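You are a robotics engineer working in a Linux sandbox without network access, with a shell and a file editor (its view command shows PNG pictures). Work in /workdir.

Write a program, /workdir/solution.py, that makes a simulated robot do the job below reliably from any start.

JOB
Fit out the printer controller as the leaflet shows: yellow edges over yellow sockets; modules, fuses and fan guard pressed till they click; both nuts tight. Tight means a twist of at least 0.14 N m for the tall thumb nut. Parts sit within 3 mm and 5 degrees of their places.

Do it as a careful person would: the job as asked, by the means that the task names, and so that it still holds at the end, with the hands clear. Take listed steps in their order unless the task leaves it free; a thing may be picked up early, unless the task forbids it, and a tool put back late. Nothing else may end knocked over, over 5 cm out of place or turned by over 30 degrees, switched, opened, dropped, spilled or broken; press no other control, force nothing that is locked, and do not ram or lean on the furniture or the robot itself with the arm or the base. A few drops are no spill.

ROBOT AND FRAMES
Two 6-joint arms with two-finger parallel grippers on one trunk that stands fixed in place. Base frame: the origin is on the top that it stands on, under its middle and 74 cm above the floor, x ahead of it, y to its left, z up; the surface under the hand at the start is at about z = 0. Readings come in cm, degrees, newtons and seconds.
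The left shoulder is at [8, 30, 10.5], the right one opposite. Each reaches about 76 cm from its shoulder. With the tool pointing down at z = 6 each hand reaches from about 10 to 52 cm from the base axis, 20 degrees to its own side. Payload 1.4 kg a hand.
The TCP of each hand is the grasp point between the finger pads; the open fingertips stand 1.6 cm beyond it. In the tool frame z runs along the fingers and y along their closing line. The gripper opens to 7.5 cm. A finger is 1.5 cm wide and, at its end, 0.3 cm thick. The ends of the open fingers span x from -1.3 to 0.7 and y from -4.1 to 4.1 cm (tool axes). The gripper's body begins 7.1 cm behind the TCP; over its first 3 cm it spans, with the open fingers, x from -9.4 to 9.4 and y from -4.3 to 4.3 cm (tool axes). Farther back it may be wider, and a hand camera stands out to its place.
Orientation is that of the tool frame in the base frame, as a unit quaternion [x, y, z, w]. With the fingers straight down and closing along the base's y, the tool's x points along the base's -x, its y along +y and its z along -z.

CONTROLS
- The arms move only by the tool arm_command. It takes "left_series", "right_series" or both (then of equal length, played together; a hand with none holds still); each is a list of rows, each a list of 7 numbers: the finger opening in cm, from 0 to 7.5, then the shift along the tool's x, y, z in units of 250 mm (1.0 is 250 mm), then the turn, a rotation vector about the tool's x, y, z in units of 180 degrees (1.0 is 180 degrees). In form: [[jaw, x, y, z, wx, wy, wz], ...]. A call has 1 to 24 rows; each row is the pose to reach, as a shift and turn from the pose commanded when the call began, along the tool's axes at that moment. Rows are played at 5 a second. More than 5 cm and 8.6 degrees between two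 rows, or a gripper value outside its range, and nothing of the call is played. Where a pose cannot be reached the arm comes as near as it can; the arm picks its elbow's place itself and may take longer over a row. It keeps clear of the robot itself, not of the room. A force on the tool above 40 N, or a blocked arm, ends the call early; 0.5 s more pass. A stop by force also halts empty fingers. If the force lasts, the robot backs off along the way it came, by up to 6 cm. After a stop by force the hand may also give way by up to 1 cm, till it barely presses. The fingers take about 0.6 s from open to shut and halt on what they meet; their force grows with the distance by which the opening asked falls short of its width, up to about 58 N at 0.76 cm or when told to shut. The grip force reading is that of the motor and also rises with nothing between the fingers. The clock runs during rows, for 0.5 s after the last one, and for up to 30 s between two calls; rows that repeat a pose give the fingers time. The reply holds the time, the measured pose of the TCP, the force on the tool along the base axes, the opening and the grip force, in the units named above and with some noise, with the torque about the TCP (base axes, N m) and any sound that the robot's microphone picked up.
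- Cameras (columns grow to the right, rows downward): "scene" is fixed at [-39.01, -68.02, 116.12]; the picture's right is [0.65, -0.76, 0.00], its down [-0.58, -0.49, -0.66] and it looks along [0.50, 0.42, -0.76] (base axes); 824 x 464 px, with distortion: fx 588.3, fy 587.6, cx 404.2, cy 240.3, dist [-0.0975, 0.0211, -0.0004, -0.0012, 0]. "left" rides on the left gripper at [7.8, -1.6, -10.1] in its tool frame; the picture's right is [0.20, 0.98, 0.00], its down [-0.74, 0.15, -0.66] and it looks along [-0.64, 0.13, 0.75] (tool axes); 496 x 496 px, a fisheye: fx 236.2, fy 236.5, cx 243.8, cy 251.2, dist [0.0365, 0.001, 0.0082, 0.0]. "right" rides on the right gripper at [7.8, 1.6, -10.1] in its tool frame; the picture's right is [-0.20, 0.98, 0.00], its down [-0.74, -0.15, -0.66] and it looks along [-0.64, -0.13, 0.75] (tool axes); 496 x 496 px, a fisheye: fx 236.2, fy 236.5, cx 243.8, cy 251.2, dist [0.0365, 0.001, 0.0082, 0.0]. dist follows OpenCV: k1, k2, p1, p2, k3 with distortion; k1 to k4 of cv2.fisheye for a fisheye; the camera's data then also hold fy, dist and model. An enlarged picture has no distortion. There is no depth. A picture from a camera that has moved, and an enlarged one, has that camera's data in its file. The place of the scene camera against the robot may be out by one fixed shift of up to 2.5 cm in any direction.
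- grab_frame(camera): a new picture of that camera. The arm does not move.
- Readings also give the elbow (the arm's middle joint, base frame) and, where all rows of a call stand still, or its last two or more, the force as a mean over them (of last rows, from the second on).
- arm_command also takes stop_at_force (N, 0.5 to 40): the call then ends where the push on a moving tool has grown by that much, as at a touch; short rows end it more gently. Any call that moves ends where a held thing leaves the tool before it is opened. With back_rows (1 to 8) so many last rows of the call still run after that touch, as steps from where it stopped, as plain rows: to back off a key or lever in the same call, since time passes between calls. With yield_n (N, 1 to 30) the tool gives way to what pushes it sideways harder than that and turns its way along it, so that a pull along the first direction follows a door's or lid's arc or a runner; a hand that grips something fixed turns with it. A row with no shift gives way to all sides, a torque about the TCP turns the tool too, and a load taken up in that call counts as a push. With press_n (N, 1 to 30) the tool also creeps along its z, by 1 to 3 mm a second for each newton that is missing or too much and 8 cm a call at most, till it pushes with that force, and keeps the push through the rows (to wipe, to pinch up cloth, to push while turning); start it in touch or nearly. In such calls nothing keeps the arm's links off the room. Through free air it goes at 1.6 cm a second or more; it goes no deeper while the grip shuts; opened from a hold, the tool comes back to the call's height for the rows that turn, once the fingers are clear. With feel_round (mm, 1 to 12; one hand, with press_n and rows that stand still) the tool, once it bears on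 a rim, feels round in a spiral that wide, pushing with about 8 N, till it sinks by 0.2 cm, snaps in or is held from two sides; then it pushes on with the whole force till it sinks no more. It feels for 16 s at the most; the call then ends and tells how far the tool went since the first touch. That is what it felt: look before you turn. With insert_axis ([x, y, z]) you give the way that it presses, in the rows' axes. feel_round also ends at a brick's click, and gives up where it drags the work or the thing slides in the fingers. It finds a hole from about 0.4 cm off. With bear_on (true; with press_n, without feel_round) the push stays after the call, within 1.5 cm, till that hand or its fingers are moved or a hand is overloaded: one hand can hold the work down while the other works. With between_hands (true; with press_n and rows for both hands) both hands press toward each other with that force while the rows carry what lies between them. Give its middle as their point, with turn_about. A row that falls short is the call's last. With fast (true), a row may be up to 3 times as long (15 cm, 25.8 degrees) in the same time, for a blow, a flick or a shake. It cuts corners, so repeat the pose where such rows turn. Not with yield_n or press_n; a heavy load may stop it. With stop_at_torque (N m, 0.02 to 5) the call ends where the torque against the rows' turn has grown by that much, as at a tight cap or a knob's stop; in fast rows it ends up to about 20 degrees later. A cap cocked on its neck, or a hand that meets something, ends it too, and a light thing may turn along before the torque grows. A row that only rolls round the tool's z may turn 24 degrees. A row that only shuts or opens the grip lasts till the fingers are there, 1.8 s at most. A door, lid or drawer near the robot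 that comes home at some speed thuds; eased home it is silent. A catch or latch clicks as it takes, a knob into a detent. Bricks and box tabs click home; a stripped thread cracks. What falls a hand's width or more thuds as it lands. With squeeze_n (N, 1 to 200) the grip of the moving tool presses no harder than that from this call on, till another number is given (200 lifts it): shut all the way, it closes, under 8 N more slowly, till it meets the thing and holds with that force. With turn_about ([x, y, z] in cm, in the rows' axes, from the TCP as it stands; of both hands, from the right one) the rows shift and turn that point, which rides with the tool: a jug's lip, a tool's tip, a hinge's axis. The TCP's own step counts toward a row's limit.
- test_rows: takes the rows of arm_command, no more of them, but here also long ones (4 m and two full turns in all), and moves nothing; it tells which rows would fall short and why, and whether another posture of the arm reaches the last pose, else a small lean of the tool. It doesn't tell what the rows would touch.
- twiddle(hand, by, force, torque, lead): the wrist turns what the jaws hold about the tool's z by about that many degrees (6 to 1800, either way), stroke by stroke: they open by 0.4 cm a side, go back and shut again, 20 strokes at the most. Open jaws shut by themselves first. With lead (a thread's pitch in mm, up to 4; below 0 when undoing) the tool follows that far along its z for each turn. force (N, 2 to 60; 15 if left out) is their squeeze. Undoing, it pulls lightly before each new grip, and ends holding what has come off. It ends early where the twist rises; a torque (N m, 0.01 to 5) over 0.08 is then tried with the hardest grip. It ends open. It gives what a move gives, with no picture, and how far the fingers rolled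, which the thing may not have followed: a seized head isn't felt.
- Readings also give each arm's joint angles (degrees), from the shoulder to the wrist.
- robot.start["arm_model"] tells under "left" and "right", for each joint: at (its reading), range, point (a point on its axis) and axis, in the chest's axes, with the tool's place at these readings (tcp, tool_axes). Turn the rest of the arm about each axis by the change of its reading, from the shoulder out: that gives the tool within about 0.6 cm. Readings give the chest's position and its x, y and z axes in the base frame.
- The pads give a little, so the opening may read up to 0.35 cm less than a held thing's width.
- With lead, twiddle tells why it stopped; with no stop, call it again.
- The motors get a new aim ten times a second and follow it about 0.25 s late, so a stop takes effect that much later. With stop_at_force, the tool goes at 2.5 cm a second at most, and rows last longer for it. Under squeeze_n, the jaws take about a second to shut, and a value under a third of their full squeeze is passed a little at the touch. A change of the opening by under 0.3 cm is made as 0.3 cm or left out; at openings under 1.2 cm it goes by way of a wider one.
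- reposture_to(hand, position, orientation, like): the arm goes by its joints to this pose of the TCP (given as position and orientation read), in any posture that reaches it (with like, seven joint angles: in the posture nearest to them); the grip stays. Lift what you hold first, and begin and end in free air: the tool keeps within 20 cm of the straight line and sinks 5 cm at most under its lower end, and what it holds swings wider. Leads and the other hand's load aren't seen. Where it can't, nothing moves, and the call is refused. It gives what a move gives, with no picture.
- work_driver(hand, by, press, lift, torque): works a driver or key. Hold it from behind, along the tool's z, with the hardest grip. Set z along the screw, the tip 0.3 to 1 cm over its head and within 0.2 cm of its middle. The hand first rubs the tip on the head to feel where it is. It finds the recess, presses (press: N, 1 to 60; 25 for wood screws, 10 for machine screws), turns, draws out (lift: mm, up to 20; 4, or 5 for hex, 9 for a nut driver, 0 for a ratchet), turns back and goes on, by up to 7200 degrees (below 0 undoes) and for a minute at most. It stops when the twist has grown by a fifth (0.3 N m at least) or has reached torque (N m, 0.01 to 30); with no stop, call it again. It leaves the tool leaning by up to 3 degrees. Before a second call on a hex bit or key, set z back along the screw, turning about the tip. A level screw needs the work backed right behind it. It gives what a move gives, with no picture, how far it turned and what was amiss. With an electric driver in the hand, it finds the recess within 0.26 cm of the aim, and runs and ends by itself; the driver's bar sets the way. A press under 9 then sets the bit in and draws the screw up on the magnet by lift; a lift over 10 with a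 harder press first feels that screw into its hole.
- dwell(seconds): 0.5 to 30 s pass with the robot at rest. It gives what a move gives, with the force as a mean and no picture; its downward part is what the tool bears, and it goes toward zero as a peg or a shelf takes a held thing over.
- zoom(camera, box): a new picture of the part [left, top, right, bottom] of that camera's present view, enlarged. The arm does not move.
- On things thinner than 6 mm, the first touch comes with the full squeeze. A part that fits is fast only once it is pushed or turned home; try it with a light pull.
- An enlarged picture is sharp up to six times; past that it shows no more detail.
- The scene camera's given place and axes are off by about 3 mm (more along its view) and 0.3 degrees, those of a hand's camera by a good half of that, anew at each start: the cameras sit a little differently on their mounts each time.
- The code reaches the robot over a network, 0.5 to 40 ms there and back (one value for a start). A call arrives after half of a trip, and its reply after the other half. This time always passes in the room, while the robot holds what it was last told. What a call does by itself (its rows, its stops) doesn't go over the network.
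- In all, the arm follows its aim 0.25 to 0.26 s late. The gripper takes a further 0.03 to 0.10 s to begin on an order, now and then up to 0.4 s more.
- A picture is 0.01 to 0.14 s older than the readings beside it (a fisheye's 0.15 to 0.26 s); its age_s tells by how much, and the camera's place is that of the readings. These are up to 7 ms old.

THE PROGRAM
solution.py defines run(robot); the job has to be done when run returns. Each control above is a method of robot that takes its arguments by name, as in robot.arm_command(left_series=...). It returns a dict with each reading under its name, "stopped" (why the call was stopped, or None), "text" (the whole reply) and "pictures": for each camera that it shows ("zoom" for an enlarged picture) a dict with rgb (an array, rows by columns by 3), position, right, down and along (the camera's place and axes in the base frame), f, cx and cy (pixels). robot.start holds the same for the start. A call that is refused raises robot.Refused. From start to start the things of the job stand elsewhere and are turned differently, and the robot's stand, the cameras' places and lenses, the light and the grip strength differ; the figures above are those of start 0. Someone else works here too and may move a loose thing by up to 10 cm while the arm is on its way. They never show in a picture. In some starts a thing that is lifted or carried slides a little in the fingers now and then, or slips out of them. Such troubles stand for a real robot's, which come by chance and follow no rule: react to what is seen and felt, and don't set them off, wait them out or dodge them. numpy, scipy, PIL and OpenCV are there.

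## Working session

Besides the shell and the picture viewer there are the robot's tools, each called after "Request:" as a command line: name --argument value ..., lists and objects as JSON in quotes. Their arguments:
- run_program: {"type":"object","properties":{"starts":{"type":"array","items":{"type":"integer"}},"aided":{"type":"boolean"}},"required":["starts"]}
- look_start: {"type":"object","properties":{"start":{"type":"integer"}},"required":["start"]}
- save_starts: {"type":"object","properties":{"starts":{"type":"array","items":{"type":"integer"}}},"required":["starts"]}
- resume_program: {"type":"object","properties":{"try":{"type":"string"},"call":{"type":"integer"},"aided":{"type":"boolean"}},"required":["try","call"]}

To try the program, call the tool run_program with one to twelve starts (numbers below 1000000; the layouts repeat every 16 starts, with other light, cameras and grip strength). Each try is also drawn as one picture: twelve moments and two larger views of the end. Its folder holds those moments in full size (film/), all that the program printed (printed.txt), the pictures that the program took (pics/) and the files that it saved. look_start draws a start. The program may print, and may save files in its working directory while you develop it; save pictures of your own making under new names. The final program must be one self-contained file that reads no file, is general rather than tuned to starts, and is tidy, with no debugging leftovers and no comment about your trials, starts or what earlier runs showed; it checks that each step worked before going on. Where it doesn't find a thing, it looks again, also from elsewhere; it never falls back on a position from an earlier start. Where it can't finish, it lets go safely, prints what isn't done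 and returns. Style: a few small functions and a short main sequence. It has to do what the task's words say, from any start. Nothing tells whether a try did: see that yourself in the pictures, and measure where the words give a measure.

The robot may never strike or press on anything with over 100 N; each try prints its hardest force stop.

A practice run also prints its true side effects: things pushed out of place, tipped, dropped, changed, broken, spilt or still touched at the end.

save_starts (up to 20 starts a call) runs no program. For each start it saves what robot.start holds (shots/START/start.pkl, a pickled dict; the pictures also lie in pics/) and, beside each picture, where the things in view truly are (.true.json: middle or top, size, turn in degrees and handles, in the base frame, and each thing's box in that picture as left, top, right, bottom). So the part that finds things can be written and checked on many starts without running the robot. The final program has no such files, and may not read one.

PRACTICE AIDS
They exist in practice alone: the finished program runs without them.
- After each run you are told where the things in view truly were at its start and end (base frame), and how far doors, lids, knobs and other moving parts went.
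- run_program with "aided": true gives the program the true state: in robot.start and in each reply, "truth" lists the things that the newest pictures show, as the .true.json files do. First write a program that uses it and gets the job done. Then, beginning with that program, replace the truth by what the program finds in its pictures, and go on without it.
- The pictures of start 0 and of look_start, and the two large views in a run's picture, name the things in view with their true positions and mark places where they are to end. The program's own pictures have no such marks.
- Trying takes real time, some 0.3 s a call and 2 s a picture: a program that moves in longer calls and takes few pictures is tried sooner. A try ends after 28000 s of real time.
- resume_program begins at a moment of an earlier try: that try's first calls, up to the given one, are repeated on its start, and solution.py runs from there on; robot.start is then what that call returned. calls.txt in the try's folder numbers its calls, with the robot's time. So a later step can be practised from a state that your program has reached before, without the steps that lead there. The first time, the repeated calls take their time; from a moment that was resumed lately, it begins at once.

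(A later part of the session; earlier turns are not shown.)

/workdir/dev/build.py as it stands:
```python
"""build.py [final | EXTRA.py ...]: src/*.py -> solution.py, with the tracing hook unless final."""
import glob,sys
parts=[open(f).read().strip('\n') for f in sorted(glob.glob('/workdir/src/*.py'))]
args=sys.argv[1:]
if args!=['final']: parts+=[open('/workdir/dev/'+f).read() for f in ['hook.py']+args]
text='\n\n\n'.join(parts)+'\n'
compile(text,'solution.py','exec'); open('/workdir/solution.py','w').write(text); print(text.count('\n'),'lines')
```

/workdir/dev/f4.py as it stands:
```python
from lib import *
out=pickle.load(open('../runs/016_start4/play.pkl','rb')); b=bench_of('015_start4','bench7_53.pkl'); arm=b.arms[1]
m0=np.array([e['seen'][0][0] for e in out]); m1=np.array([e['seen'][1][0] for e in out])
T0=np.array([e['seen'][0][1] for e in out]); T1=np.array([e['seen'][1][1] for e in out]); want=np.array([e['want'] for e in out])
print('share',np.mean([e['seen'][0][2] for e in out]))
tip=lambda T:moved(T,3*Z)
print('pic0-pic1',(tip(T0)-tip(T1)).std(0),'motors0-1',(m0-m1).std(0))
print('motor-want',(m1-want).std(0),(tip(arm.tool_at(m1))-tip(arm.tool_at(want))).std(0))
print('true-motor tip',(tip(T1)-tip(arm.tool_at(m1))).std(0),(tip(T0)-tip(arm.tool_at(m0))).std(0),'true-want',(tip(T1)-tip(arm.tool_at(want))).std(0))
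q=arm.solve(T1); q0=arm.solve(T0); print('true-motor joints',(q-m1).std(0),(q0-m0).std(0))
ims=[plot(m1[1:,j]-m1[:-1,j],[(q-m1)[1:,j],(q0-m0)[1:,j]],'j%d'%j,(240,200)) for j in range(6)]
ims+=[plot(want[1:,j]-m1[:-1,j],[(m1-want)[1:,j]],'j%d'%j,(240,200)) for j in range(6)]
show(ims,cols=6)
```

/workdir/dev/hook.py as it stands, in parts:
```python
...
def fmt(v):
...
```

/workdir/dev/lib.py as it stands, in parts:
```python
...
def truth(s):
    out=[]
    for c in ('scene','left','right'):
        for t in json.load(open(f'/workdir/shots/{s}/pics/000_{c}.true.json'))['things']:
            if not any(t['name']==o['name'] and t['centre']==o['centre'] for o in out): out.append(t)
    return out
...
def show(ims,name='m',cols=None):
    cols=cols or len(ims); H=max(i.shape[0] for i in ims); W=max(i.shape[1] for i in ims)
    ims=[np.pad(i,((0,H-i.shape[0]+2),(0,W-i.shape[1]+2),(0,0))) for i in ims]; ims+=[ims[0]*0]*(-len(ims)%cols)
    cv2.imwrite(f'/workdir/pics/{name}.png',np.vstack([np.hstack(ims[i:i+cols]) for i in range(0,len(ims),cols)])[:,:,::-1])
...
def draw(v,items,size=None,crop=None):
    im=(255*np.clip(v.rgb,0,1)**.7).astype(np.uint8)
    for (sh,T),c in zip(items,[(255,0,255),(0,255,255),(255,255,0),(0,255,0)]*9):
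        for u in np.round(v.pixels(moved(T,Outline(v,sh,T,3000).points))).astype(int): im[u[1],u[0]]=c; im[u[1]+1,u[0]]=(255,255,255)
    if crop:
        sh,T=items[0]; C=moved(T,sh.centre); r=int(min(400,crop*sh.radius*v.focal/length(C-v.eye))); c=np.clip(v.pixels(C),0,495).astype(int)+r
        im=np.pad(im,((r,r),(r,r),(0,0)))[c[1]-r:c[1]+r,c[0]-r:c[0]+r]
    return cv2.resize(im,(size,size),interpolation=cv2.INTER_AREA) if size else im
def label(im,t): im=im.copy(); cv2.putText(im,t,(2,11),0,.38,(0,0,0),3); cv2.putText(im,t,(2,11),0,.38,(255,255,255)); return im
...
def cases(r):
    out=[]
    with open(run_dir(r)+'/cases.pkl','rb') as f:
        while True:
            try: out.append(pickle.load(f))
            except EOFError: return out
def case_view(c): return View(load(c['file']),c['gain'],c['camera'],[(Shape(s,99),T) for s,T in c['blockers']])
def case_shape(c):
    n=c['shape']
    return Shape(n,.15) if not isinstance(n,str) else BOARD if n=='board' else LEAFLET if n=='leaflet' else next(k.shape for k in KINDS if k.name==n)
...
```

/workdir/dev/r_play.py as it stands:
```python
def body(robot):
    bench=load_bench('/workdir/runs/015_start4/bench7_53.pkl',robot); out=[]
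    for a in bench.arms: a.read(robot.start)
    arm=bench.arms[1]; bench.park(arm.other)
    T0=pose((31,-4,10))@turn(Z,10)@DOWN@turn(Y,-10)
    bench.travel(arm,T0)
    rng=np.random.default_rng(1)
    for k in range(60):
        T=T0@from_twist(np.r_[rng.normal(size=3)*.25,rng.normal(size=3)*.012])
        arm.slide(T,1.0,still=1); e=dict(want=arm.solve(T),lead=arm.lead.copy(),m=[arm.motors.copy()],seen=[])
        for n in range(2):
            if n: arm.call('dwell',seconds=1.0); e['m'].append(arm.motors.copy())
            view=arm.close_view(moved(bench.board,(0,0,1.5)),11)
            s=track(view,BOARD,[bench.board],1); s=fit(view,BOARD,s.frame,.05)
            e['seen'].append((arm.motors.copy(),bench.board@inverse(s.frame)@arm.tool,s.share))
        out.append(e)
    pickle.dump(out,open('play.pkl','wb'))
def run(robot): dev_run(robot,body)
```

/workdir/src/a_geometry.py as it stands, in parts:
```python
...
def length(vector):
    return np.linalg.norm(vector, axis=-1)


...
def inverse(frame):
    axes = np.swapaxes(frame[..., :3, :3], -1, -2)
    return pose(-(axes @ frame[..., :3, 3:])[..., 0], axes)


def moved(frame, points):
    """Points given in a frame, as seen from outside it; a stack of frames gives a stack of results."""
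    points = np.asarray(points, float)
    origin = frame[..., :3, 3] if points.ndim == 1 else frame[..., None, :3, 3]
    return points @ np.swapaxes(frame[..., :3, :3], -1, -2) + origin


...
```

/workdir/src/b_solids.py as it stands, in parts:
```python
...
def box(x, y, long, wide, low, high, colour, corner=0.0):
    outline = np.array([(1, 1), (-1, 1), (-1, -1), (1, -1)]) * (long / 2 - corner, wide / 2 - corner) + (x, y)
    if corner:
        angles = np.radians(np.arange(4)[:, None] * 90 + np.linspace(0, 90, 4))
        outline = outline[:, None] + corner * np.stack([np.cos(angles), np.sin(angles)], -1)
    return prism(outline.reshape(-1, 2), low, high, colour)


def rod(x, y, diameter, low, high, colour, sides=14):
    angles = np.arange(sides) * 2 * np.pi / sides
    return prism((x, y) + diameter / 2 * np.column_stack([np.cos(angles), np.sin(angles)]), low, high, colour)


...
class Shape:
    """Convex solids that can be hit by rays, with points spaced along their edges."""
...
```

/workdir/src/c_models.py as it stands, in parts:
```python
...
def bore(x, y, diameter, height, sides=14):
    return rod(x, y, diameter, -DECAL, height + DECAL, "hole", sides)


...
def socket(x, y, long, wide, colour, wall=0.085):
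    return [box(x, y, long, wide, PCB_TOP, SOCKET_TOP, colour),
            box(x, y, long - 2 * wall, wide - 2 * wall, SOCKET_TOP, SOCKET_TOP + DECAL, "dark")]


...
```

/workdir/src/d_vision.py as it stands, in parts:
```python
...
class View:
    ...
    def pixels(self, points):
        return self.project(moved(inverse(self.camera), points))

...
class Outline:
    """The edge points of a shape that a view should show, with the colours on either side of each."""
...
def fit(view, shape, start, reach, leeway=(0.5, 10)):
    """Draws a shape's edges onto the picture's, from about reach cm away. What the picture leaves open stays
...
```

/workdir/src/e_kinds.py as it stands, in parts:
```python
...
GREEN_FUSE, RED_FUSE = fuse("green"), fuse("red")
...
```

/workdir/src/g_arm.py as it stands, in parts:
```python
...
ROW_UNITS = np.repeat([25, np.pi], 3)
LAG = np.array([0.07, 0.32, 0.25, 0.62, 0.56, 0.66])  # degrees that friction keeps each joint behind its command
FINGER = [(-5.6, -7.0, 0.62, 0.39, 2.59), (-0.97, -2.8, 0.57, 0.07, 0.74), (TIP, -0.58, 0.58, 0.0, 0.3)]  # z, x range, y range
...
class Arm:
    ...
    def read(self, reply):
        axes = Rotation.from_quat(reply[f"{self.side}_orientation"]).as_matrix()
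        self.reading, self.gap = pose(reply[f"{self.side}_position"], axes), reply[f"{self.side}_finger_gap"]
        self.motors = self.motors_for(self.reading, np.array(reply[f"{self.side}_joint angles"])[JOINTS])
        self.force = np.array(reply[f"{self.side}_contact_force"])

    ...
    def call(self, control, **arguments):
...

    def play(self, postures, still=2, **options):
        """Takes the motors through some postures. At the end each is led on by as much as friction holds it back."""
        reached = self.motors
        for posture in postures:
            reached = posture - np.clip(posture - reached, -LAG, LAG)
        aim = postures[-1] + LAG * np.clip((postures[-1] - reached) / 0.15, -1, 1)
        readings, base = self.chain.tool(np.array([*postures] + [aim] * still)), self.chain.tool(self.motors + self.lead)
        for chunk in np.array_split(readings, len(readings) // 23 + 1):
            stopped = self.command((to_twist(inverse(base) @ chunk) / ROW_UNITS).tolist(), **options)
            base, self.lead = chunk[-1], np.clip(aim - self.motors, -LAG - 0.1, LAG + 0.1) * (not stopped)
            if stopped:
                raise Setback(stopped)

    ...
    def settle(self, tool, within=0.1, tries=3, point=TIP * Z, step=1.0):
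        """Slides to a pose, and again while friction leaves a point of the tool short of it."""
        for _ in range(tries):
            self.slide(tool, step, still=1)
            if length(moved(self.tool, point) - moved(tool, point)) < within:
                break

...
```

View /workdir/pics/m.png

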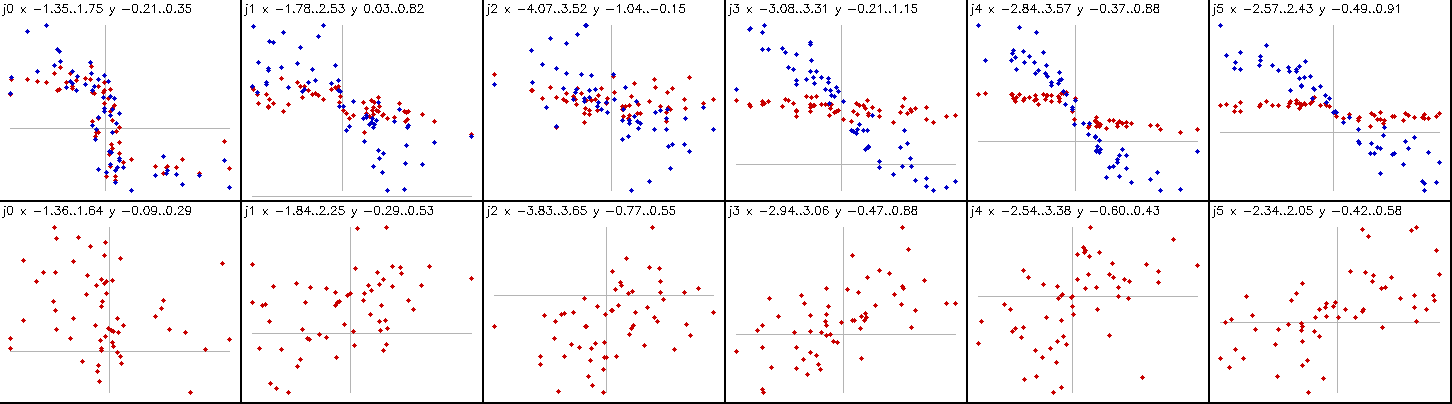

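```bash
cd /workdir; python - <<'EOF'
p='src/g_arm.py'; s=open(p).read()
s=s.replace("LAG = np.array([0.07, 0.32, 0.25, 0.62, 0.56, 0.66])","LAG = np.array([0.15, 0.22, 0.12, 0.42, 0.4, 0.48])")
s=s.replace("def play(self, postures, still=2, **options):","def play(self, postures, **options):")
s=s.replace("[aim] * still","[aim] * 5").replace("-LAG - 0.1, LAG + 0.1","-LAG - 0.25, LAG + 0.25")
s=s.replace('At the end each is led on by as much as friction holds it back."""','At the end each is led on by as much as friction holds it back,\n        and the arm comes to rest."""')
open(p,'w').write(s)
EOF
sed -i 's/, still=1//' src/*.py dev/r_play.py; sed -i 's/for n in range(2)/for n in range(2 if k<12 else 1)/; s/range(60)/range(50)/' dev/r_play.py; sed -i 's/,still=1//' dev/r_play.py;  python dev/build.py r_play.py;  dev/lg 015_start3 40 500 "~ fit|~ search|~ track|^.{14} *(look_in_hand|pick_up|fetch|find|identify|close_in|take_hold|park|line_up|sweep)|= (inspect|find|pick_up|line_up)|arm . [0-9]+  jaw|^(t|left|right|chest)" 250| sed 's/ held.*//' | awk '/miss/{n++; if(n>2&&last~/miss/){hold=$0; last=$0; next}} !/miss/{n=0; if(hold){print hold; hold=""}} {print; last=$0}' | head -150
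```

```text
1831 lines
52 STEP 9
52 fetch lid (0, 0, 1.60)
52 inspect right lid [ 55.75 -40. .6 ]
55 = identify (lid, [52.57 -39.88 -.12 z(-.00 .01 1.00)])
61 = close_in [52.43 -39.67 -.18 z(-.01 .01 1.00)]
64 fit_part right [34.28 -.04 1.60 z(.00 .00 1.00)]
67 miss [ .24 -.25 2.77] [-1.02 .17 -.29]
69 miss [ .07 -.21 1.53] [-.43 .16 -.2 ]
75 miss [-0. -.11 1.85] [ .12 .21 -.19]
76 r 6 {'press_n': 4} j.00 g4.74 f56 p [33.87 -.95 8.14] F [1 2 8] 
77 miss [-.23 -.22 1.42] [ .04 .16 -.15]
79 miss [-.11 -.18 2.14] [ .01 .46 -.18]
87 miss [-.03 -.01 1.81] [-.33 .08 .04]
88 r 6 {'press_n': 4} j.00 g4.74 f56 p [33.71 -.79 8.21] F [2 1 4] 
89 miss [-.39 -.09 1.46] [.06 .2 .11]
91 miss [-.2 .06 2.31] [.13 .65 .06]
101 miss [ .05 -.08 1.68] [ .18 -.36 -.19]
102 r 6 {'press_n': 4} j.00 g4.74 f55 p [34.08 -.76 8.1 ] F [1 1 3] 
103 miss [ .15 -.05 1.32] [ .45 -.79 -.54]
104 r 6 {'press_n': 8, 'feel_round': 2} j.00 g4.74 f56 p [34.02 -.62 7.89] F [ 3 -3 10] the right tool went since the first touch: [.04, .0, -.1]
105 miss [.18 .06 1.21] [ 1.19 -.66 -.72]
106 r 8 {'press_n': 1} j.00 g4.74 f56 p [34.03 -.61 7.98] F [ 2 -2 5] 
107 miss [.18 .06 1.24] [ .97 -.79 -.71]
109 miss [.37 .24 2.05] [ 1.31 -1.11 -.71]
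123 miss [-.08 -.02 1.75] [-.09 .33 .35]
124 r 6 {'press_n': 4} j.00 g4.74 f56 p [34.05 -.68 7.66] F [1 1 0] 
125 miss [-.05 .02 .92] [ .12 -.08 .28]
126 r 6 {'press_n': 8, 'feel_round': 2} j.00 g4.74 f56 p [34.02 -.88 6.57] F [1 4 9] the right tool went since the first touch: [.01, -.04, -.03]
127 miss [-.06 -.07 .02] [ .42 -.28 .29]
128 r 8 {'press_n': 1} j.00 g4.74 f56 p [34.02 -.84 6.62] F [1 3 6] 
129 miss [-.06 -.07 .02] [.44 .02 .32]
132 final [-.06 -.10 -.02 z(-.00 -.00 1.00)]
132 STEP 10
132 fetch thumb nut (0, 9.20, 2.30)
132 inspect right thumb nut [ 18. -15. .6]
135 = identify (None, None)
135 inspect right thumb nut [50.75 -9.5 .6 ]
138 = identify (relay, [50.84 -8.42 .87 z(-.31 -.95 -.00)])
138 inspect right thumb nut [ 20.25 -34.5 .6 ]
141 = identify (None, None)
141 inspect right thumb nut [ 16.25 -14. .6 ]
144 = identify (None, None)
144 inspect left thumb nut [52.75 29.25 .6 ]
148 = identify (relay, [52.20 27.49 .87 z(.10 .99 .01)])
148 inspect left thumb nut [19.25 16.25 .6 ]
151 = identify (None, None)
151 inspect right thumb nut [ 34. -42. .6]
154 = identify (fan, [33.83 -41.99 -.23 z(.00 .00 1.00)])
154 inspect right thumb nut [ 17.25 -74. .6 ]
157 = identify (None, None)
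157 inspect left thumb nut [46. 25.75 .6 ]
160 = identify (None, None)
160 chart_anew 
185 inspect right thumb nut [ 18.25 -15. .6 ]
188 = identify (None, None)
188 inspect right thumb nut [ 20.5 -34.75 .6 ]
191 = identify (thumb nut, [20.86 -36.76 .53 z(-.46 .88 -.13)])
200 = close_in [20.76 -36.48 .93 z(-.42 .91 -.04)]
203 hand_over right (0, 9.20, 2.30)
215 = close_in [33.53 -14.26 13.71 z(-.54 .74 .39)]
218 = hand_over True
219 fit_part left [34.26 9.16 2.30 z(.00 .00 1.00)]
222 miss [-.12 -.02 2.58] [-.09 .35 -.19]
224 miss [-.04 -.06 .95] [ .09 -.13 -.6 ]
225 l 6 {'press_n': 4} j.00 g1.76 f56 p [33.99 9.53 6.9 ] F [2 1 7] 
226 miss [ .13 -0. .32] [-.01 .91 .33]
227 l 8 {'press_n': 1} j.00 g1.76 f56 p [34. 9.52 6.93] F [0 3 0] 
228 miss [ .13 -0. .32] [ 0. .86 -.07]
229 . twi l 1 {'by': 1080, 'lead': .8, 'torque': .25, 'force': 20} j.00 g7.34 f0 p [34.64 10.49 6.35] F [0 0 0] fingers rolled: 599.0 | strokes: 6
229 t: 424.4
231 . twi l 1 {'by': 1080, 'lead': .8, 'torque': .25, 'force': 20} j.00 g2.96 f0 p [33.84 9.71 6. ] F [-2 3 -1] fingers rolled: 153.0 | strokes: 5 | stopped: the twist at the wrist rose to the torque asked for
231 t: 474.4
233 . twi l 1 {'by': 1080, 'lead': .8, 'torque': .25, 'force': 20} j.00 g4.83 f0 p [33.54 10.82 6.17] F [-2 5 0] fingers rolled: 160.0 | strokes: 5 | stopped: the twist at the wrist rose to the torque asked for
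233 t: 532.6
235 . twi l 1 {'by': 1080, 'lead': .8, 'torque': .25, 'force': 20} j.00 g2.94 f0 p [34.12 10.24 5.93] F [-1 3 -2] fingers rolled: 79.0 | strokes: 3 | stopped: the twist at the wrist rose to the torque asked for
235 t: 566.5
239 final [-.09 -.10 -.12 z(-.01 -.01 1.00)]
239 STEP 11
239 fetch thumb nut (0, -9.20, 2.30)
239 inspect right thumb nut [50.5 -9.75 .6 ]
244 = identify (relay, [50.89 -8.70 1.16 z(-.30 -.95 -.00)])
244 inspect left thumb nut [20.25 5.75 .6 ]
248 = identify (None, None)
248 inspect left thumb nut [53. 29. .6]
251 = identify (relay, [52.34 27.86 .90 z(.09 .99 .05)])
251 inspect left thumb nut [18.5 17.75 .6 ]
254 = identify (radio, [18.86 17.61 .03 z(.01 -.00 1.00)])
254 inspect right thumb nut [ 33.5 -41.75 .6 ]
257 = identify (fan, [33.89 -41.85 -.15 z(.01 .01 1.00)])
257 inspect left thumb nut [44.5 70.75 .6 ]
260 = identify (None, None)
260 inspect right thumb nut [ 25.5 -74. .6]
263 = identify (None, None)
263 inspect left thumb nut [33.25 72. .6 ]
266 = identify (None, None)
266 inspect left thumb nut [24.25 73.75 .6 ]
269 = identify (None, None)
269 chart_anew 
291 inspect right thumb nut [ 18.5 -14.75 .6 ]
294 = identify (thumb nut, [16.11 -13.87 1.12 z(.90 -.45 -.00)])
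303 = close_in [16.64 -14.15 .99 z(.89 -.45 .01)]
306 hand_over left (0, -9.20, 2.30)
316 = close_in [39.17 4.65 14.43 z(-.17 -.69 .71)]
319 = hand_over True
320 fit_part right [34.30 -9.24 2.30 z(.00 .00 1.00)]
323 miss [-.05 -.03 1.59] [1.01 .95 1.9 ]
325 miss [-.61 -.56 1.44] [-2.01 .71 .96]
327 miss [ .03 -.09 .88] [-.38 -.05 -.03]
328 r 6 {'press_n': 4} j.00 g1.76 f56 p [ 33.96 -10.29 6.64] F [-3 -1 6] 
329 miss [.19 .2 .15] [ .78 -.08 -.23]
331 miss [.43 .05 2.16] [ .37 -1.06 .16]
335 miss [-.03 .04 1. ] [-.25 .14 -.15]
336 r 6 {'press_n': 4} j.00 g1.76 f55 p [ 34.04 -10.09 6.94] F [-3 -3 2] 
337 miss [.15 .09 .81] [.21 .42 .37]
338 r 6 {'press_n': 8, 'feel_round': 2} j.00 g1.74 f55 p [ 33.93 -10.68 6.26] F [3 6 8] the right tool went since the first touch: [-.18, -.2, -.36]
339 miss [-.21 -.21 .64] [-.44 -.06 3.35]
340 r 8 {'press_n': 1} j.00 g1.74 f56 p [ 33.9 -10.7 6.4] F [ 3 8 -1] 
341 miss [ .03 -.02 .38] [.5 .12 4.12]
343 miss [-1.45 -1.54 .19] [10.92 -5.21 2.59]
355 miss [.09 .08 1.08] [-.26 .28 .15]
356 r 6 {'press_n': 4} j.00 g1.74 f56 p [ 33.63 -10.21 7.38] F [ 0 -1 8] 
357 miss [-.33 -.19 .89] [-.89 .8 .35]
359 miss [-.03 .04 1.58] [-.67 .33 .31]
371 miss [.06 .12 1.22] [ .03 -.17 .01]
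372 r 6 {'press_n': 4} j.00 g1.74 f57 p [ 33.96 -10.25 7.1 ] F [1 1 6] 
373 miss [-.04 -.02 .52] [-.9 .26 -1.42]
374 r 6 {'press_n': 8, 'feel_round': 2} j.00 g1.73 f56 p [ 33.95 -10.23 7.02] F [ 2 0 10] the right tool went since the first touch: [.0, .0, -.03]
375 miss [-.09 -.13 .61] [-1.21 .45 -1.09]
376 r 8 {'press_n': 1} j.00 g1.73 f57 p [ 34.01 -10.32 7.09] F [1 1 1] 
377 miss [-.08 -.08 .58] [-1.04 .31 -1.94]
379 . twi r 1 {'by': 1080, 'lead': .8, 'torque': .25, 'force': 20} j.00 g.00 f11 p [ 33.37 -10.55 7.82] F [-1 0 0] fingers rolled: 130.0 | strokes: 2 | stopped: the grip shut on nothing
379 t: 831.5
381 . twi r 1 {'by': 1080, 'lead': .8, 'torque': .25, 'force': 20} j.00 g.00 f11 p [ 33.37 -10.55 7.83] F [ 1 0 -1] fingers rolled: .0 | strokes: 0 | stopped: the jaws are shut, and hold nothing
381 t: 833.7
383 . twi r 1 {'by': 1080, 'lead': .8, 'torque': .25, 'force': 20} j.00 g.00 f11 p [ 33.38 -10.55 7.84] F [0 0 0] fingers rolled: .0 | strokes: 0 | stopped: the jaws are shut, and hold nothing
383 t: 835.8
385 . twi r 1 {'by': 1080, 'lead': .8, 'torque': .25, 'force': 20} j.00 g.00 f11 p [ 33.38 -10.54 7.84] F [ 0 -1 -1] fingers rolled: .0 | strokes: 0 | stopped: the jaws are shut, and hold nothing
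385 t: 837.9
389 final [1.19 -.30 2.40 z(-1.00 .00 -.00)]
389 STEP 12
389 fetch fan (0, 0, 6.19)
389 inspect left fan [1. 8. .6]
393 = identify (None, None)
393 inspect right fan [ 34.25 -42. .6 ]
396 = identify (fan, [33.79 -42.01 -.15 z(.01 .01 1.00)])
402 = close_in [33.99 -41.83 -.17 z(.01 .01 1.00)]
405 fit_part right [34.28 -.04 6.19 z(.00 .00 1.00)]
408 miss [.07 .11 3.32] [-.24 .51 .15]
410 miss [-.25 .07 1.76] [ .17 .74 -.32]
412 miss [ .05 -.09 1.93] [-.26 -.11 -.05]
```

Request:
resume_program --try "015_start4" --call 53

```text
start 4: the program ran to its end; ended at 225 s after 126 calls; force stops 0; side effects: none; picture: runs/017_start4/film.png
truly, at the start (base frame, cm): controller lid middle [44.6, -26.8, 3.1], turned 1.0 degrees; cooling fan middle [29.2, -20.0, 0.5], turned 80.0 degrees; axis driver middle [33.2, 37.2, 1.3], turned 160.0 degrees; axis driver middle [12.4, 14.8, 0.7], turned -132.0 degrees; axis driver middle [20.7, 24.3, 0.7], turned 156.0 degrees; heater relay middle [33.1, 15.6, 0.8], turned 152.0 degrees; heater relay middle [41.4, 5.3, 1.2], turned 25.0 degrees; radio module middle [19.2, 18.4, 0.8], turned 87.0 degrees; red fuse middle [46.4, 7.1, 0.2], turned 68.0 degrees; green fuse middle [44.9, 11.9, 0.2], turned -127.0 degrees; fan guard middle [33.0, -37.2, 0.4], turned -49.0 degrees; tall thumb nut middle [10.6, -8.5, 1.0], turned 170.0 degrees; tall thumb nut middle [13.1, -2.5, 1.0], turned 143.0 degrees; parts pad middle [34.7, 30.5, 0.3], turned -93.0 degrees; fuse holder middle [46.0, 27.0, 0.6], turned -90.0 degrees; leaflet middle [62.7, 2.5, 13.3], turned -94.0 degrees
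truly, at the end (base frame, cm): controller lid middle [44.6, -26.8, 3.1], turned 1.0 degrees; cooling fan middle [29.2, -20.0, 0.5], turned 80.0 degrees; axis driver middle [33.2, 37.2, 1.3], turned 160.0 degrees; axis driver middle [12.4, 14.8, 0.7], turned -132.0 degrees; axis driver middle [20.7, 24.3, 0.7], turned 156.0 degrees; feed driver middle [16.2, 37.3, 0.7], turned -122.0 degrees; heater relay middle [33.1, 15.6, 0.8], turned 152.0 degrees; heater relay middle [41.4, 5.3, 1.2], turned 25.0 degrees; radio module middle [19.2, 18.4, 0.8], turned 87.0 degrees; red fuse middle [46.4, 7.1, 0.2], turned 68.0 degrees; green fuse middle [44.9, 11.9, 0.2], turned -127.0 degrees; fan guard middle [33.0, -37.2, 0.4], turned -49.0 degrees; tall thumb nut middle [10.6, -8.5, 1.0], turned 170.0 degrees; tall thumb nut middle [13.1, -2.5, 1.0], turned 143.0 degrees; parts pad middle [34.7, 30.5, 0.3], turned -93.0 degrees; fuse holder middle [46.0, 27.0, 0.6], turned -90.0 degrees
017_start4 t 225 real 200 calls 126
```

```bash
cd /workdir/dev; sed -i "s/016_start4/017_start4/; s/e\['seen'\]\[1\]/e['seen'][-1]/g" f4.py; python f4.py; cd ..; dev/lg 015_start3 412 500 "~ fit|~ search|~ track|^.{14} *(look_in_hand|pick_up|fetch|find|identify|close_in|take_hold|park|line_up|sweep)|= (inspect|find|pick_up|line_up)|arm . [0-9]+  jaw|^(t|left|right|chest)" 250| sed 's/ held.*//'; dev/lg 015_start3 133 145 | grep "search thumb"; dev/lg 015_start3 186 192 | grep "search thumb"; dev/lg 015_start5 45 60 | grep "~"
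```

```text
share 0.5814438538876027
pic0-pic1 [0. 0. 0.] motors0-1 [0.   0.01 0.01 0.01 0.   0.  ]
motor-want [0.12 0.17 0.27 0.26 0.18 0.17] [0.09 0.1  0.08]
true-motor tip [0.06 0.05 0.03] [0.06 0.05 0.03] true-want [0.09 0.11 0.09]
true-motor joints [0.13 0.07 0.06 0.04 0.1  0.06] [0.13 0.07 0.06 0.04 0.1  0.06]
412 miss [ .05 -.09 1.93] [-.26 -.11 -.05]
413 r 6 {'press_n': 4} j.00 g3.89 f56 p [33.87 -.64 9.16] F [2 1 2] 
414 miss [ .03 -.04 1.18] [-.43 -.17 .25]
415 r 6 {'press_n': 8, 'feel_round': 2} j.00 g3.89 f56 p [33.72 -.62 7.87] F [1 0 7] the right tool went since the first touch: [.02, .0, .05]
416 miss [.01 0. .03] [-1.16 -1.74 .58]
417 r 8 {'press_n': 1} j.00 g3.89 f56 p [33.72 -.62 7.88] F [0 0 4] 
418 miss [ .01 -.01 .03] [-1.17 -1.61 .24]
421 final [.04 -.04 -.08 z(-.00 .00 1.00)]
421 STEP 13
421 fetch fan guard (0, 0, 7.19)
421 inspect right fan guard [ 25.25 -23.75 .6 ]
424 = identify (fan guard, [24.95 -23.79 .86 z(-.01 -.00 -1.00)])
424 SETBACK it lies out of reach
424 SETBACK it lies out of reach
424 FAILED 13 it lies out of reach
135 ~ search thumb nut <[16.04 -13.92 1.03 z(.90 -.45 -.01)] .36>
138 ~ search thumb nut <[50.51 -10.54 -.26 z(-.29 .46 .84)] .34>
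141 ~ search thumb nut <[21.23 -37.27 -.26 z(-.42 .91 -.01)] .43>
144 ~ search thumb nut <[16.27 -13.86 .87 z(.90 -.44 -.04)] .35>
188 ~ search thumb nut <[16.24 -14.13 .83 z(.89 -.45 -.03)] .35>
191 ~ search thumb nut <[20.86 -36.76 .53 z(-.46 .88 -.13)] .51>
53 ~ search lid <[54.46 -48.56 -.35 z(.01 .02 1.00)] .84>
55 ~ track lid <[55.84 -50.64 .81 z(-.00 .07 1.00)] .13>
55 ~ search lid <[54.75 -50.93 1.04 z(.79 .04 .62)] .55>
```

View /workdir/pics/m.png

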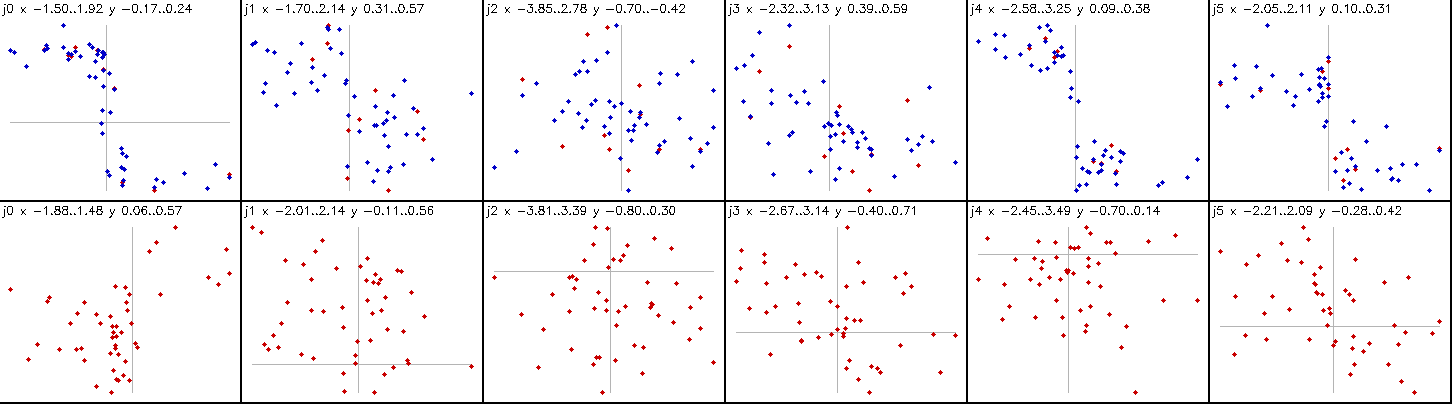

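```bash
cd /workdir/dev; sed -i 's/-LAG - 0.25, LAG + 0.25/-LAG - 0.05, LAG + 0.05/' ../src/g_arm.py; cat > cs.py <<'EOF'
from lib import *
# usage: cs.py size cols run:call[:crop][r] ...   (r = raw as well)
size,cols=int(sys.argv[1]),int(sys.argv[2]); ims=[]; cache={}
for a in sys.argv[3:]:
    raw=a.endswith('r'); run,call,*crop=a.rstrip('r').split(':'); crop=float(crop[0]) if crop else None
    cs=[c for c in cache.setdefault(run,None) or cache.__setitem__(run,cases(run)) or cache[run] if c['call']==int(call)]
    best={}
    for c in cs:
        n=c['shape'] if isinstance(c['shape'],str) else 'shape'
        if n not in best and (not best or n in('shape','board')) or n in best and c['share']>best[n]['share']: best[n]=c
    cs=list(best.values()); v=case_view(cs[0]); items=[(case_shape(c),c['frame']) for c in cs]
    if raw:
        O=Outline; ims.append(draw(v,[(Shape([box(*items[0][0].centre[:2],*[2*items[0][0].radius/3**.5]*2,items[0][0].centre[2]-items[0][0].radius/3**.5,items[0][0].centre[2]+items[0][0].radius/3**.5,'dark')],99),items[0][1])],size,crop) if 0 else None)
        rgb=v.rgb; im=(255*np.clip(rgb,0,1)**.7).astype(np.uint8)
        if crop:
            sh,T=items[0]; C=moved(T,sh.centre); r=int(min(400,crop*sh.radius*v.focal/length(C-v.eye))); c=np.clip(v.pixels(C),0,495).astype(int)+r
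            im=np.pad(im,((r,r),(r,r),(0,0)))[c[1]-r:c[1]+r,c[0]-r:c[0]+r]
        ims[-1]=cv2.resize(im,(size,size),interpolation=cv2.INTER_AREA)
    ims.append(label(draw(v,items,size,crop),'%s %s '%(run[-2:],call)+' '.join('%.2f'%c['share'] for c in cs)))
show(ims,cols=cols)
EOF
python cs.py 380 4 015_start4:142:2r 015_start4:144:2 015_start4:222:2 015_start0:121:1.6r 015_start3:135:1.3r
```

```text
(no output)
```

View /workdir/pics/m.png

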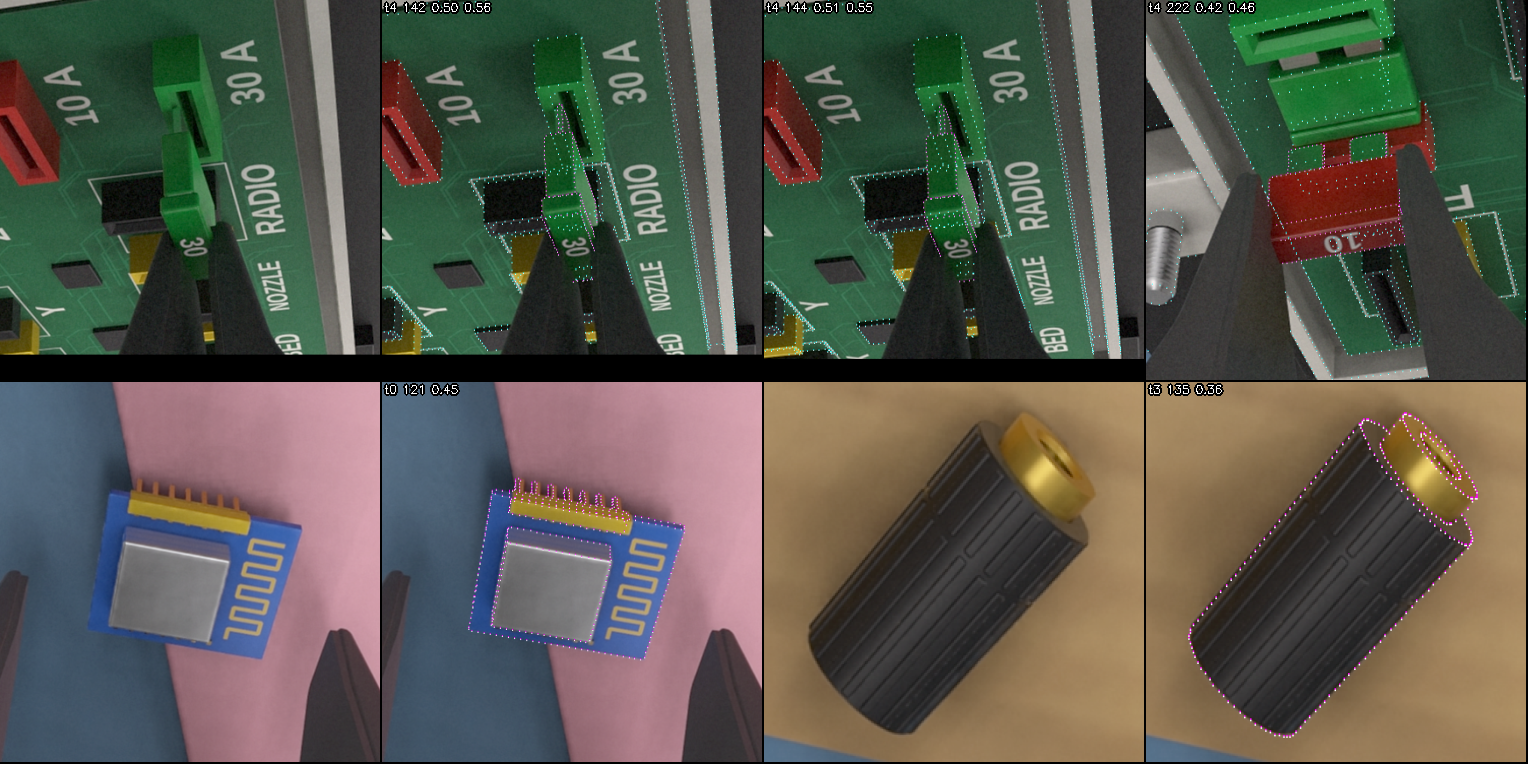

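```bash
cd /workdir/dev; cat > f5.py <<'EOF'
from lib import *
cs=cases('015_start4'); ims=[]
for call in (140,142,148,122):
    c=[c for c in cs if c['call']==call]; v=case_view(c[0]); part=[e for e in c if e['shape']=='green fuse'][0]['frame']; board=c[-1]['frame']
    print(call,fmt(inverse(board)@part),moved(inverse(board),v.eye))
    ctr=v.pixels(moved(board,(-3.6,-5.6,2.3))).astype(int); r=90; k=4
    im=cv2.resize((255*np.clip(v.rgb,0,1)**.7).astype(np.uint8)[ctr[1]-r:ctr[1]+r,ctr[0]-r:ctr[0]+r],None,fx=2.1,fy=2.1,interpolation=cv2.INTER_CUBIC); ims.append(im.copy())
    for sh,T,col in ((GREEN_FUSE.shape,part,(255,0,255)),(Shape(socket(-3.6,-5.6,.66,2,'green',.165),.05),board,(255,255,0))):
        v.blockers=[]
        for u in (v.pixels(moved(T,Outline(v,sh,T,3000).points))-ctr+r+.5)*2.1: cv2.circle(im,tuple(u.astype(int)),1,col,-1)
    ims.append(im)
show(ims[::2]+ims[1::2],cols=4)
EOF
python f5.py; cd ..; dev/lg 015_start4 305 314 "~ fit"
```

```text
140 [-3.61 -5.53 2.39 z(-0.00 -0.00 1.00) x(1.00 0.01 0.00)] [ -5.5  -17.34  10.51]
142 [-3.56 -5.59 2.24 z(-0.01 -0.01 1.00) x(1.00 0.01 0.01)] [ -5.55 -17.41  10.31]
148 [-3.37 -5.61 2.35 z(-0.02 -0.01 1.00) x(1.00 -0.00 0.02)] [ -5.55 -17.53  10.35]
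122 [-3.82 -5.61 2.15 z(0.01 0.02 1.00) x(1.00 0.01 -0.01)] [ -5.51 -17.23  11.76]
305 ~ search radio <[19.55 18.28 .20 z(.01 .01 1.00)] .63>
305 ~ search axis driver <[20.62 17.74 .12 z(-.94 .05 -.34)] .24>
305 ~ search relay <[19.11 18.40 .07 z(-.03 -.06 1.00)] .23>
305 ~ search thumb nut <[19.53 18.13 -.32 z(-.32 .22 .92)] .06>
305 ~ search fan <[17.79 17.90 1.24 z(.94 -.05 .35)] .09>
305 = identify (radio, [19.55 18.28 .20 z(.01 .01 1.00)])
305 = inspect [19.55 18.28 .20 z(.01 .01 1.00)]
305 = find (left, [19.55 18.28 .20 z(.01 .01 1.00)])
306 l 15 j4.29 g4.29 f0 p [19.17 17.85 5.39] F [0 0 0] 
306 close_in left radio [19.55 18.28 .20 z(.01 .01 1.00)] 
307 ~ track radio <[19.70 18.21 .21 z(-.00 .01 1.00)] .50>
308 l 3 j4.29 g4.29 f0 p [19.1 17.72 4.13] F [-1 2 0] 
309 ~ track radio <[19.50 18.23 .18 z(.01 .01 1.00)] .50>
310 l 3 j4.29 g4.29 f0 p [18.89 17.82 2.37] F [0 1 1] 
311 l 2 j4.29 g4.29 f0 p [18.95 17.75 2.34] F [-1 2 -1] 
311 = close_in [19.50 18.23 .18 z(.01 .01 1.00)]
311 take_hold left radio [19.50 18.23 .18 z(.01 .01 1.00)] 2.89
312 l 2 j.00 g2.81 f54 p [18.97 17.71 2.31] F [ 1 -2 0] 
313 l 4 j.00 g2.81 f54 p [18.82 17.78 5.4 ] F [ 1 0 -2] 
313 = pick_up left
313 look_in_hand left
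314 ~ track radio <[19.66 18.25 3.26 z(-.03 .02 1.00)] .43>
314 = fetch (left, [31.57 -1.97 1.53 z(.00 .00 1.00)])
314 fit_part left [31.57 -1.97 1.53 z(.00 .00 1.00)]
314 SETBACK no clear way
314 FAILED 6 no clear way
```

View /workdir/pics/m.png

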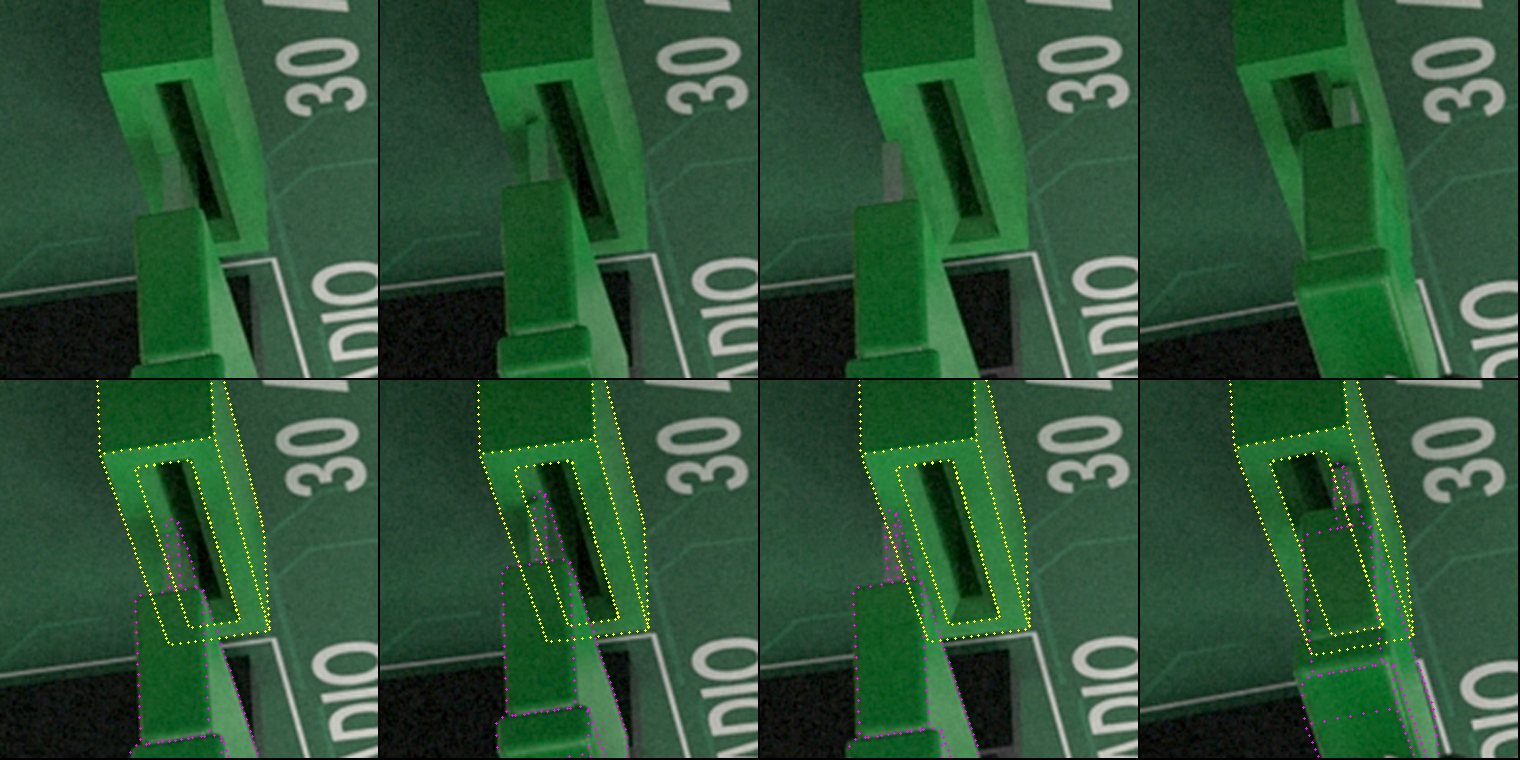

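```bash
cd /workdir/dev; export OMP_NUM_THREADS=1 OPENBLAS_NUM_THREADS=1; cat > f6.py <<'EOF'
from lib import *
print([ (t['name'],t.get('size')) for t in truth(3)])
cs=[c for r in ('015_start3','015_start0') for c in cases(r) if c['shape']=='thumb nut' and c['share']>.34 and (c['fn']!='fit') and not (c['fn']=='search' and c['call'] in(138,77,87,154,257))]
print([(c['call'],round(c['share'],2)) for c in cs])
vs=[case_view(c) for c in cs]
for d,dc,hc,h,b in [(1.96,1.31,.4,3.8,.72),(1.92,1.31,.4,3.8,.72),(1.88,1.31,.4,3.8,.72),(1.84,1.31,.4,3.8,.72),(1.8,1.31,.4,3.8,.72),(1.88,1.27,.4,3.8,.72),(1.88,1.31,.4,3.8,.62),(1.88,1.31,.44,3.8,.72)]:
    sh=Shape([rod(0,0,dc,0,hc,'yellow',24),rod(0,0,d,hc,h,'dark',32),bore(0,0,b,h)])
    r=[fit(v,sh,fit(v,sh,c['frame'],.15).frame,.08) for v,c in zip(vs,cs)]
    print(d,dc,hc,b,'%.3f'%np.mean([s.share for s in r]),np.array([moved(s.frame,sh.centre)[2] for s in r if moved(s.frame,sh.centre)[2]<2.2]))
EOF
python f6.py; python cs.py 380 4 015_start3:196:1.2r 015_start3:226:1.5r 015_start0:152:2r 015_start3:377:1.5r
```

```text
[('controller lid', [20.4, 11.4, 6.2]), ('cooling fan', [4.0, 4.0, 1.0]), ('axis driver', [1.5, 2.0, 2.3]), ('axis driver', [1.5, 2.0, 2.3]), ('axis driver', [1.5, 2.0, 2.3]), ('feed driver', [1.5, 2.0, 2.3]), ('heater relay', [1.6, 1.9, 2.4]), ('heater relay', [1.6, 1.9, 2.4]), ('radio module', [2.4, 2.9, 1.5]), ('red fuse', [1.9, 0.5, 1.9]), ('green fuse', [1.9, 0.5, 1.9]), ('fan guard', [4.2, 4.2, 0.8]), ('tall thumb nut', [1.9, 1.9, 3.8]), ('tall thumb nut', [1.9, 1.9, 3.8]), ('parts pad', [20.0, 13.0, 0.6]), ('fuse holder', [9.6, 4.4, 1.2])]
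[(135, np.float64(0.36)), (141, np.float64(0.43)), (144, np.float64(0.35)), (188, np.float64(0.35)), (191, np.float64(0.51)), (193, np.float64(0.35)), (193, np.float64(0.42)), (195, np.float64(0.53)), (197, np.float64(0.38)), (197, np.float64(0.42)), (199, np.float64(0.55)), (203, np.float64(0.34)), (205, np.float64(0.63)), (207, np.float64(0.61)), (209, np.float64(0.6)), (211, np.float64(0.61)), (213, np.float64(0.58)), (219, np.float64(0.65)), (239, np.float64(0.63)), (260, np.float64(0.37)), (294, np.float64(0.53)), (297, np.float64(0.38)), (297, np.float64(0.41)), (299, np.float64(0.39)), (299, np.float64(0.39)), (301, np.float64(0.39)), (301, np.float64(0.39)), (308, np.float64(0.42)), (310, np.float64(0.47)), (312, np.float64(0.5)), (314, np.float64(0.49)), (320, np.float64(0.66)), (343, np.float64(0.56)), (396, np.float64(0.43)), (50, np.float64(0.46)), (54, np.float64(0.46)), (65, np.float64(0.67)), (69, np.float64(0.6))]
1.96 1.31 0.4 0.72 0.472 [ 0.83 -0.15  0.79  0.76  0.27  0.12  0.22  0.86  0.91  0.47  0.87  1.45  1.08  0.78  0.78  0.95  0.97  0.99  0.98  1.87 -0.11 -1.99  0.8   0.73]
1.92 1.31 0.4 0.72 0.470 [ 1.08 -0.29  0.82  0.79  0.32  0.22  0.24  0.84  0.91  0.48  0.87  1.49  1.11  1.17  1.16  1.17  1.17  1.21  1.2   1.93 -0.09 -1.51  0.8   0.7 ]
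1.88 1.31 0.4 0.72 0.469 [ 1.03  0.01  0.85  0.83  0.35  0.27  0.28  0.85  0.96  0.52  0.88  1.5   1.11  1.27  1.27  1.26  1.26  1.32  1.32  1.82 -0.27 -1.07  0.8   0.72]
1.84 1.31 0.4 0.72 0.445 [ 1.21  0.02  0.92  0.89  0.32  0.18  0.31  0.89  1.    0.54  0.88  1.41  1.16  1.34  1.55  1.46  1.47  1.54  1.54  1.86 -0.23 -0.76  0.84  0.77]
1.8 1.31 0.4 0.72 0.427 [ 1.1   0.02  0.99  0.95  0.29  0.4   0.38  0.87  1.01  0.56  0.93  1.46  1.18  1.15  1.19  1.43  1.41  1.5   1.48  1.87 -0.07 -2.75  0.86  0.75]
1.88 1.27 0.4 0.72 0.465 [ 1.03  0.03  0.89  0.84  0.37  0.26  0.31  0.87  0.97  0.55  0.89  1.5   1.12  1.    1.35  1.32  1.3   1.37  1.38  1.85 -0.03 -1.07  0.83  0.75]
1.88 1.31 0.4 0.62 0.478 [ 1.01  0.03  0.89  0.87  0.34  0.3   0.3   0.85  0.96  0.51  0.88  1.5   1.11  1.27  1.26  1.25  1.25  1.32  1.32  1.85 -0.1  -1.15  0.8   0.72]
1.88 1.31 0.44 0.72 0.444 [ 1.02  0.06  0.77  0.75  0.32  0.34  0.31  0.83  1.02  0.6   0.86  1.37  1.14  0.79  1.24  1.35  1.36  1.37  1.37  2.17 -0.07 -1.08  1.05  0.72]Traceback (most recent call last):
  File "/workdir/dev/cs.py", line 11, in <module>
    cs=list(best.values()); v=case_view(cs[0]); items=[(case_shape(c),c['frame']) for c in cs]
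                                        ~~^^^
IndexError: list index out of range
```

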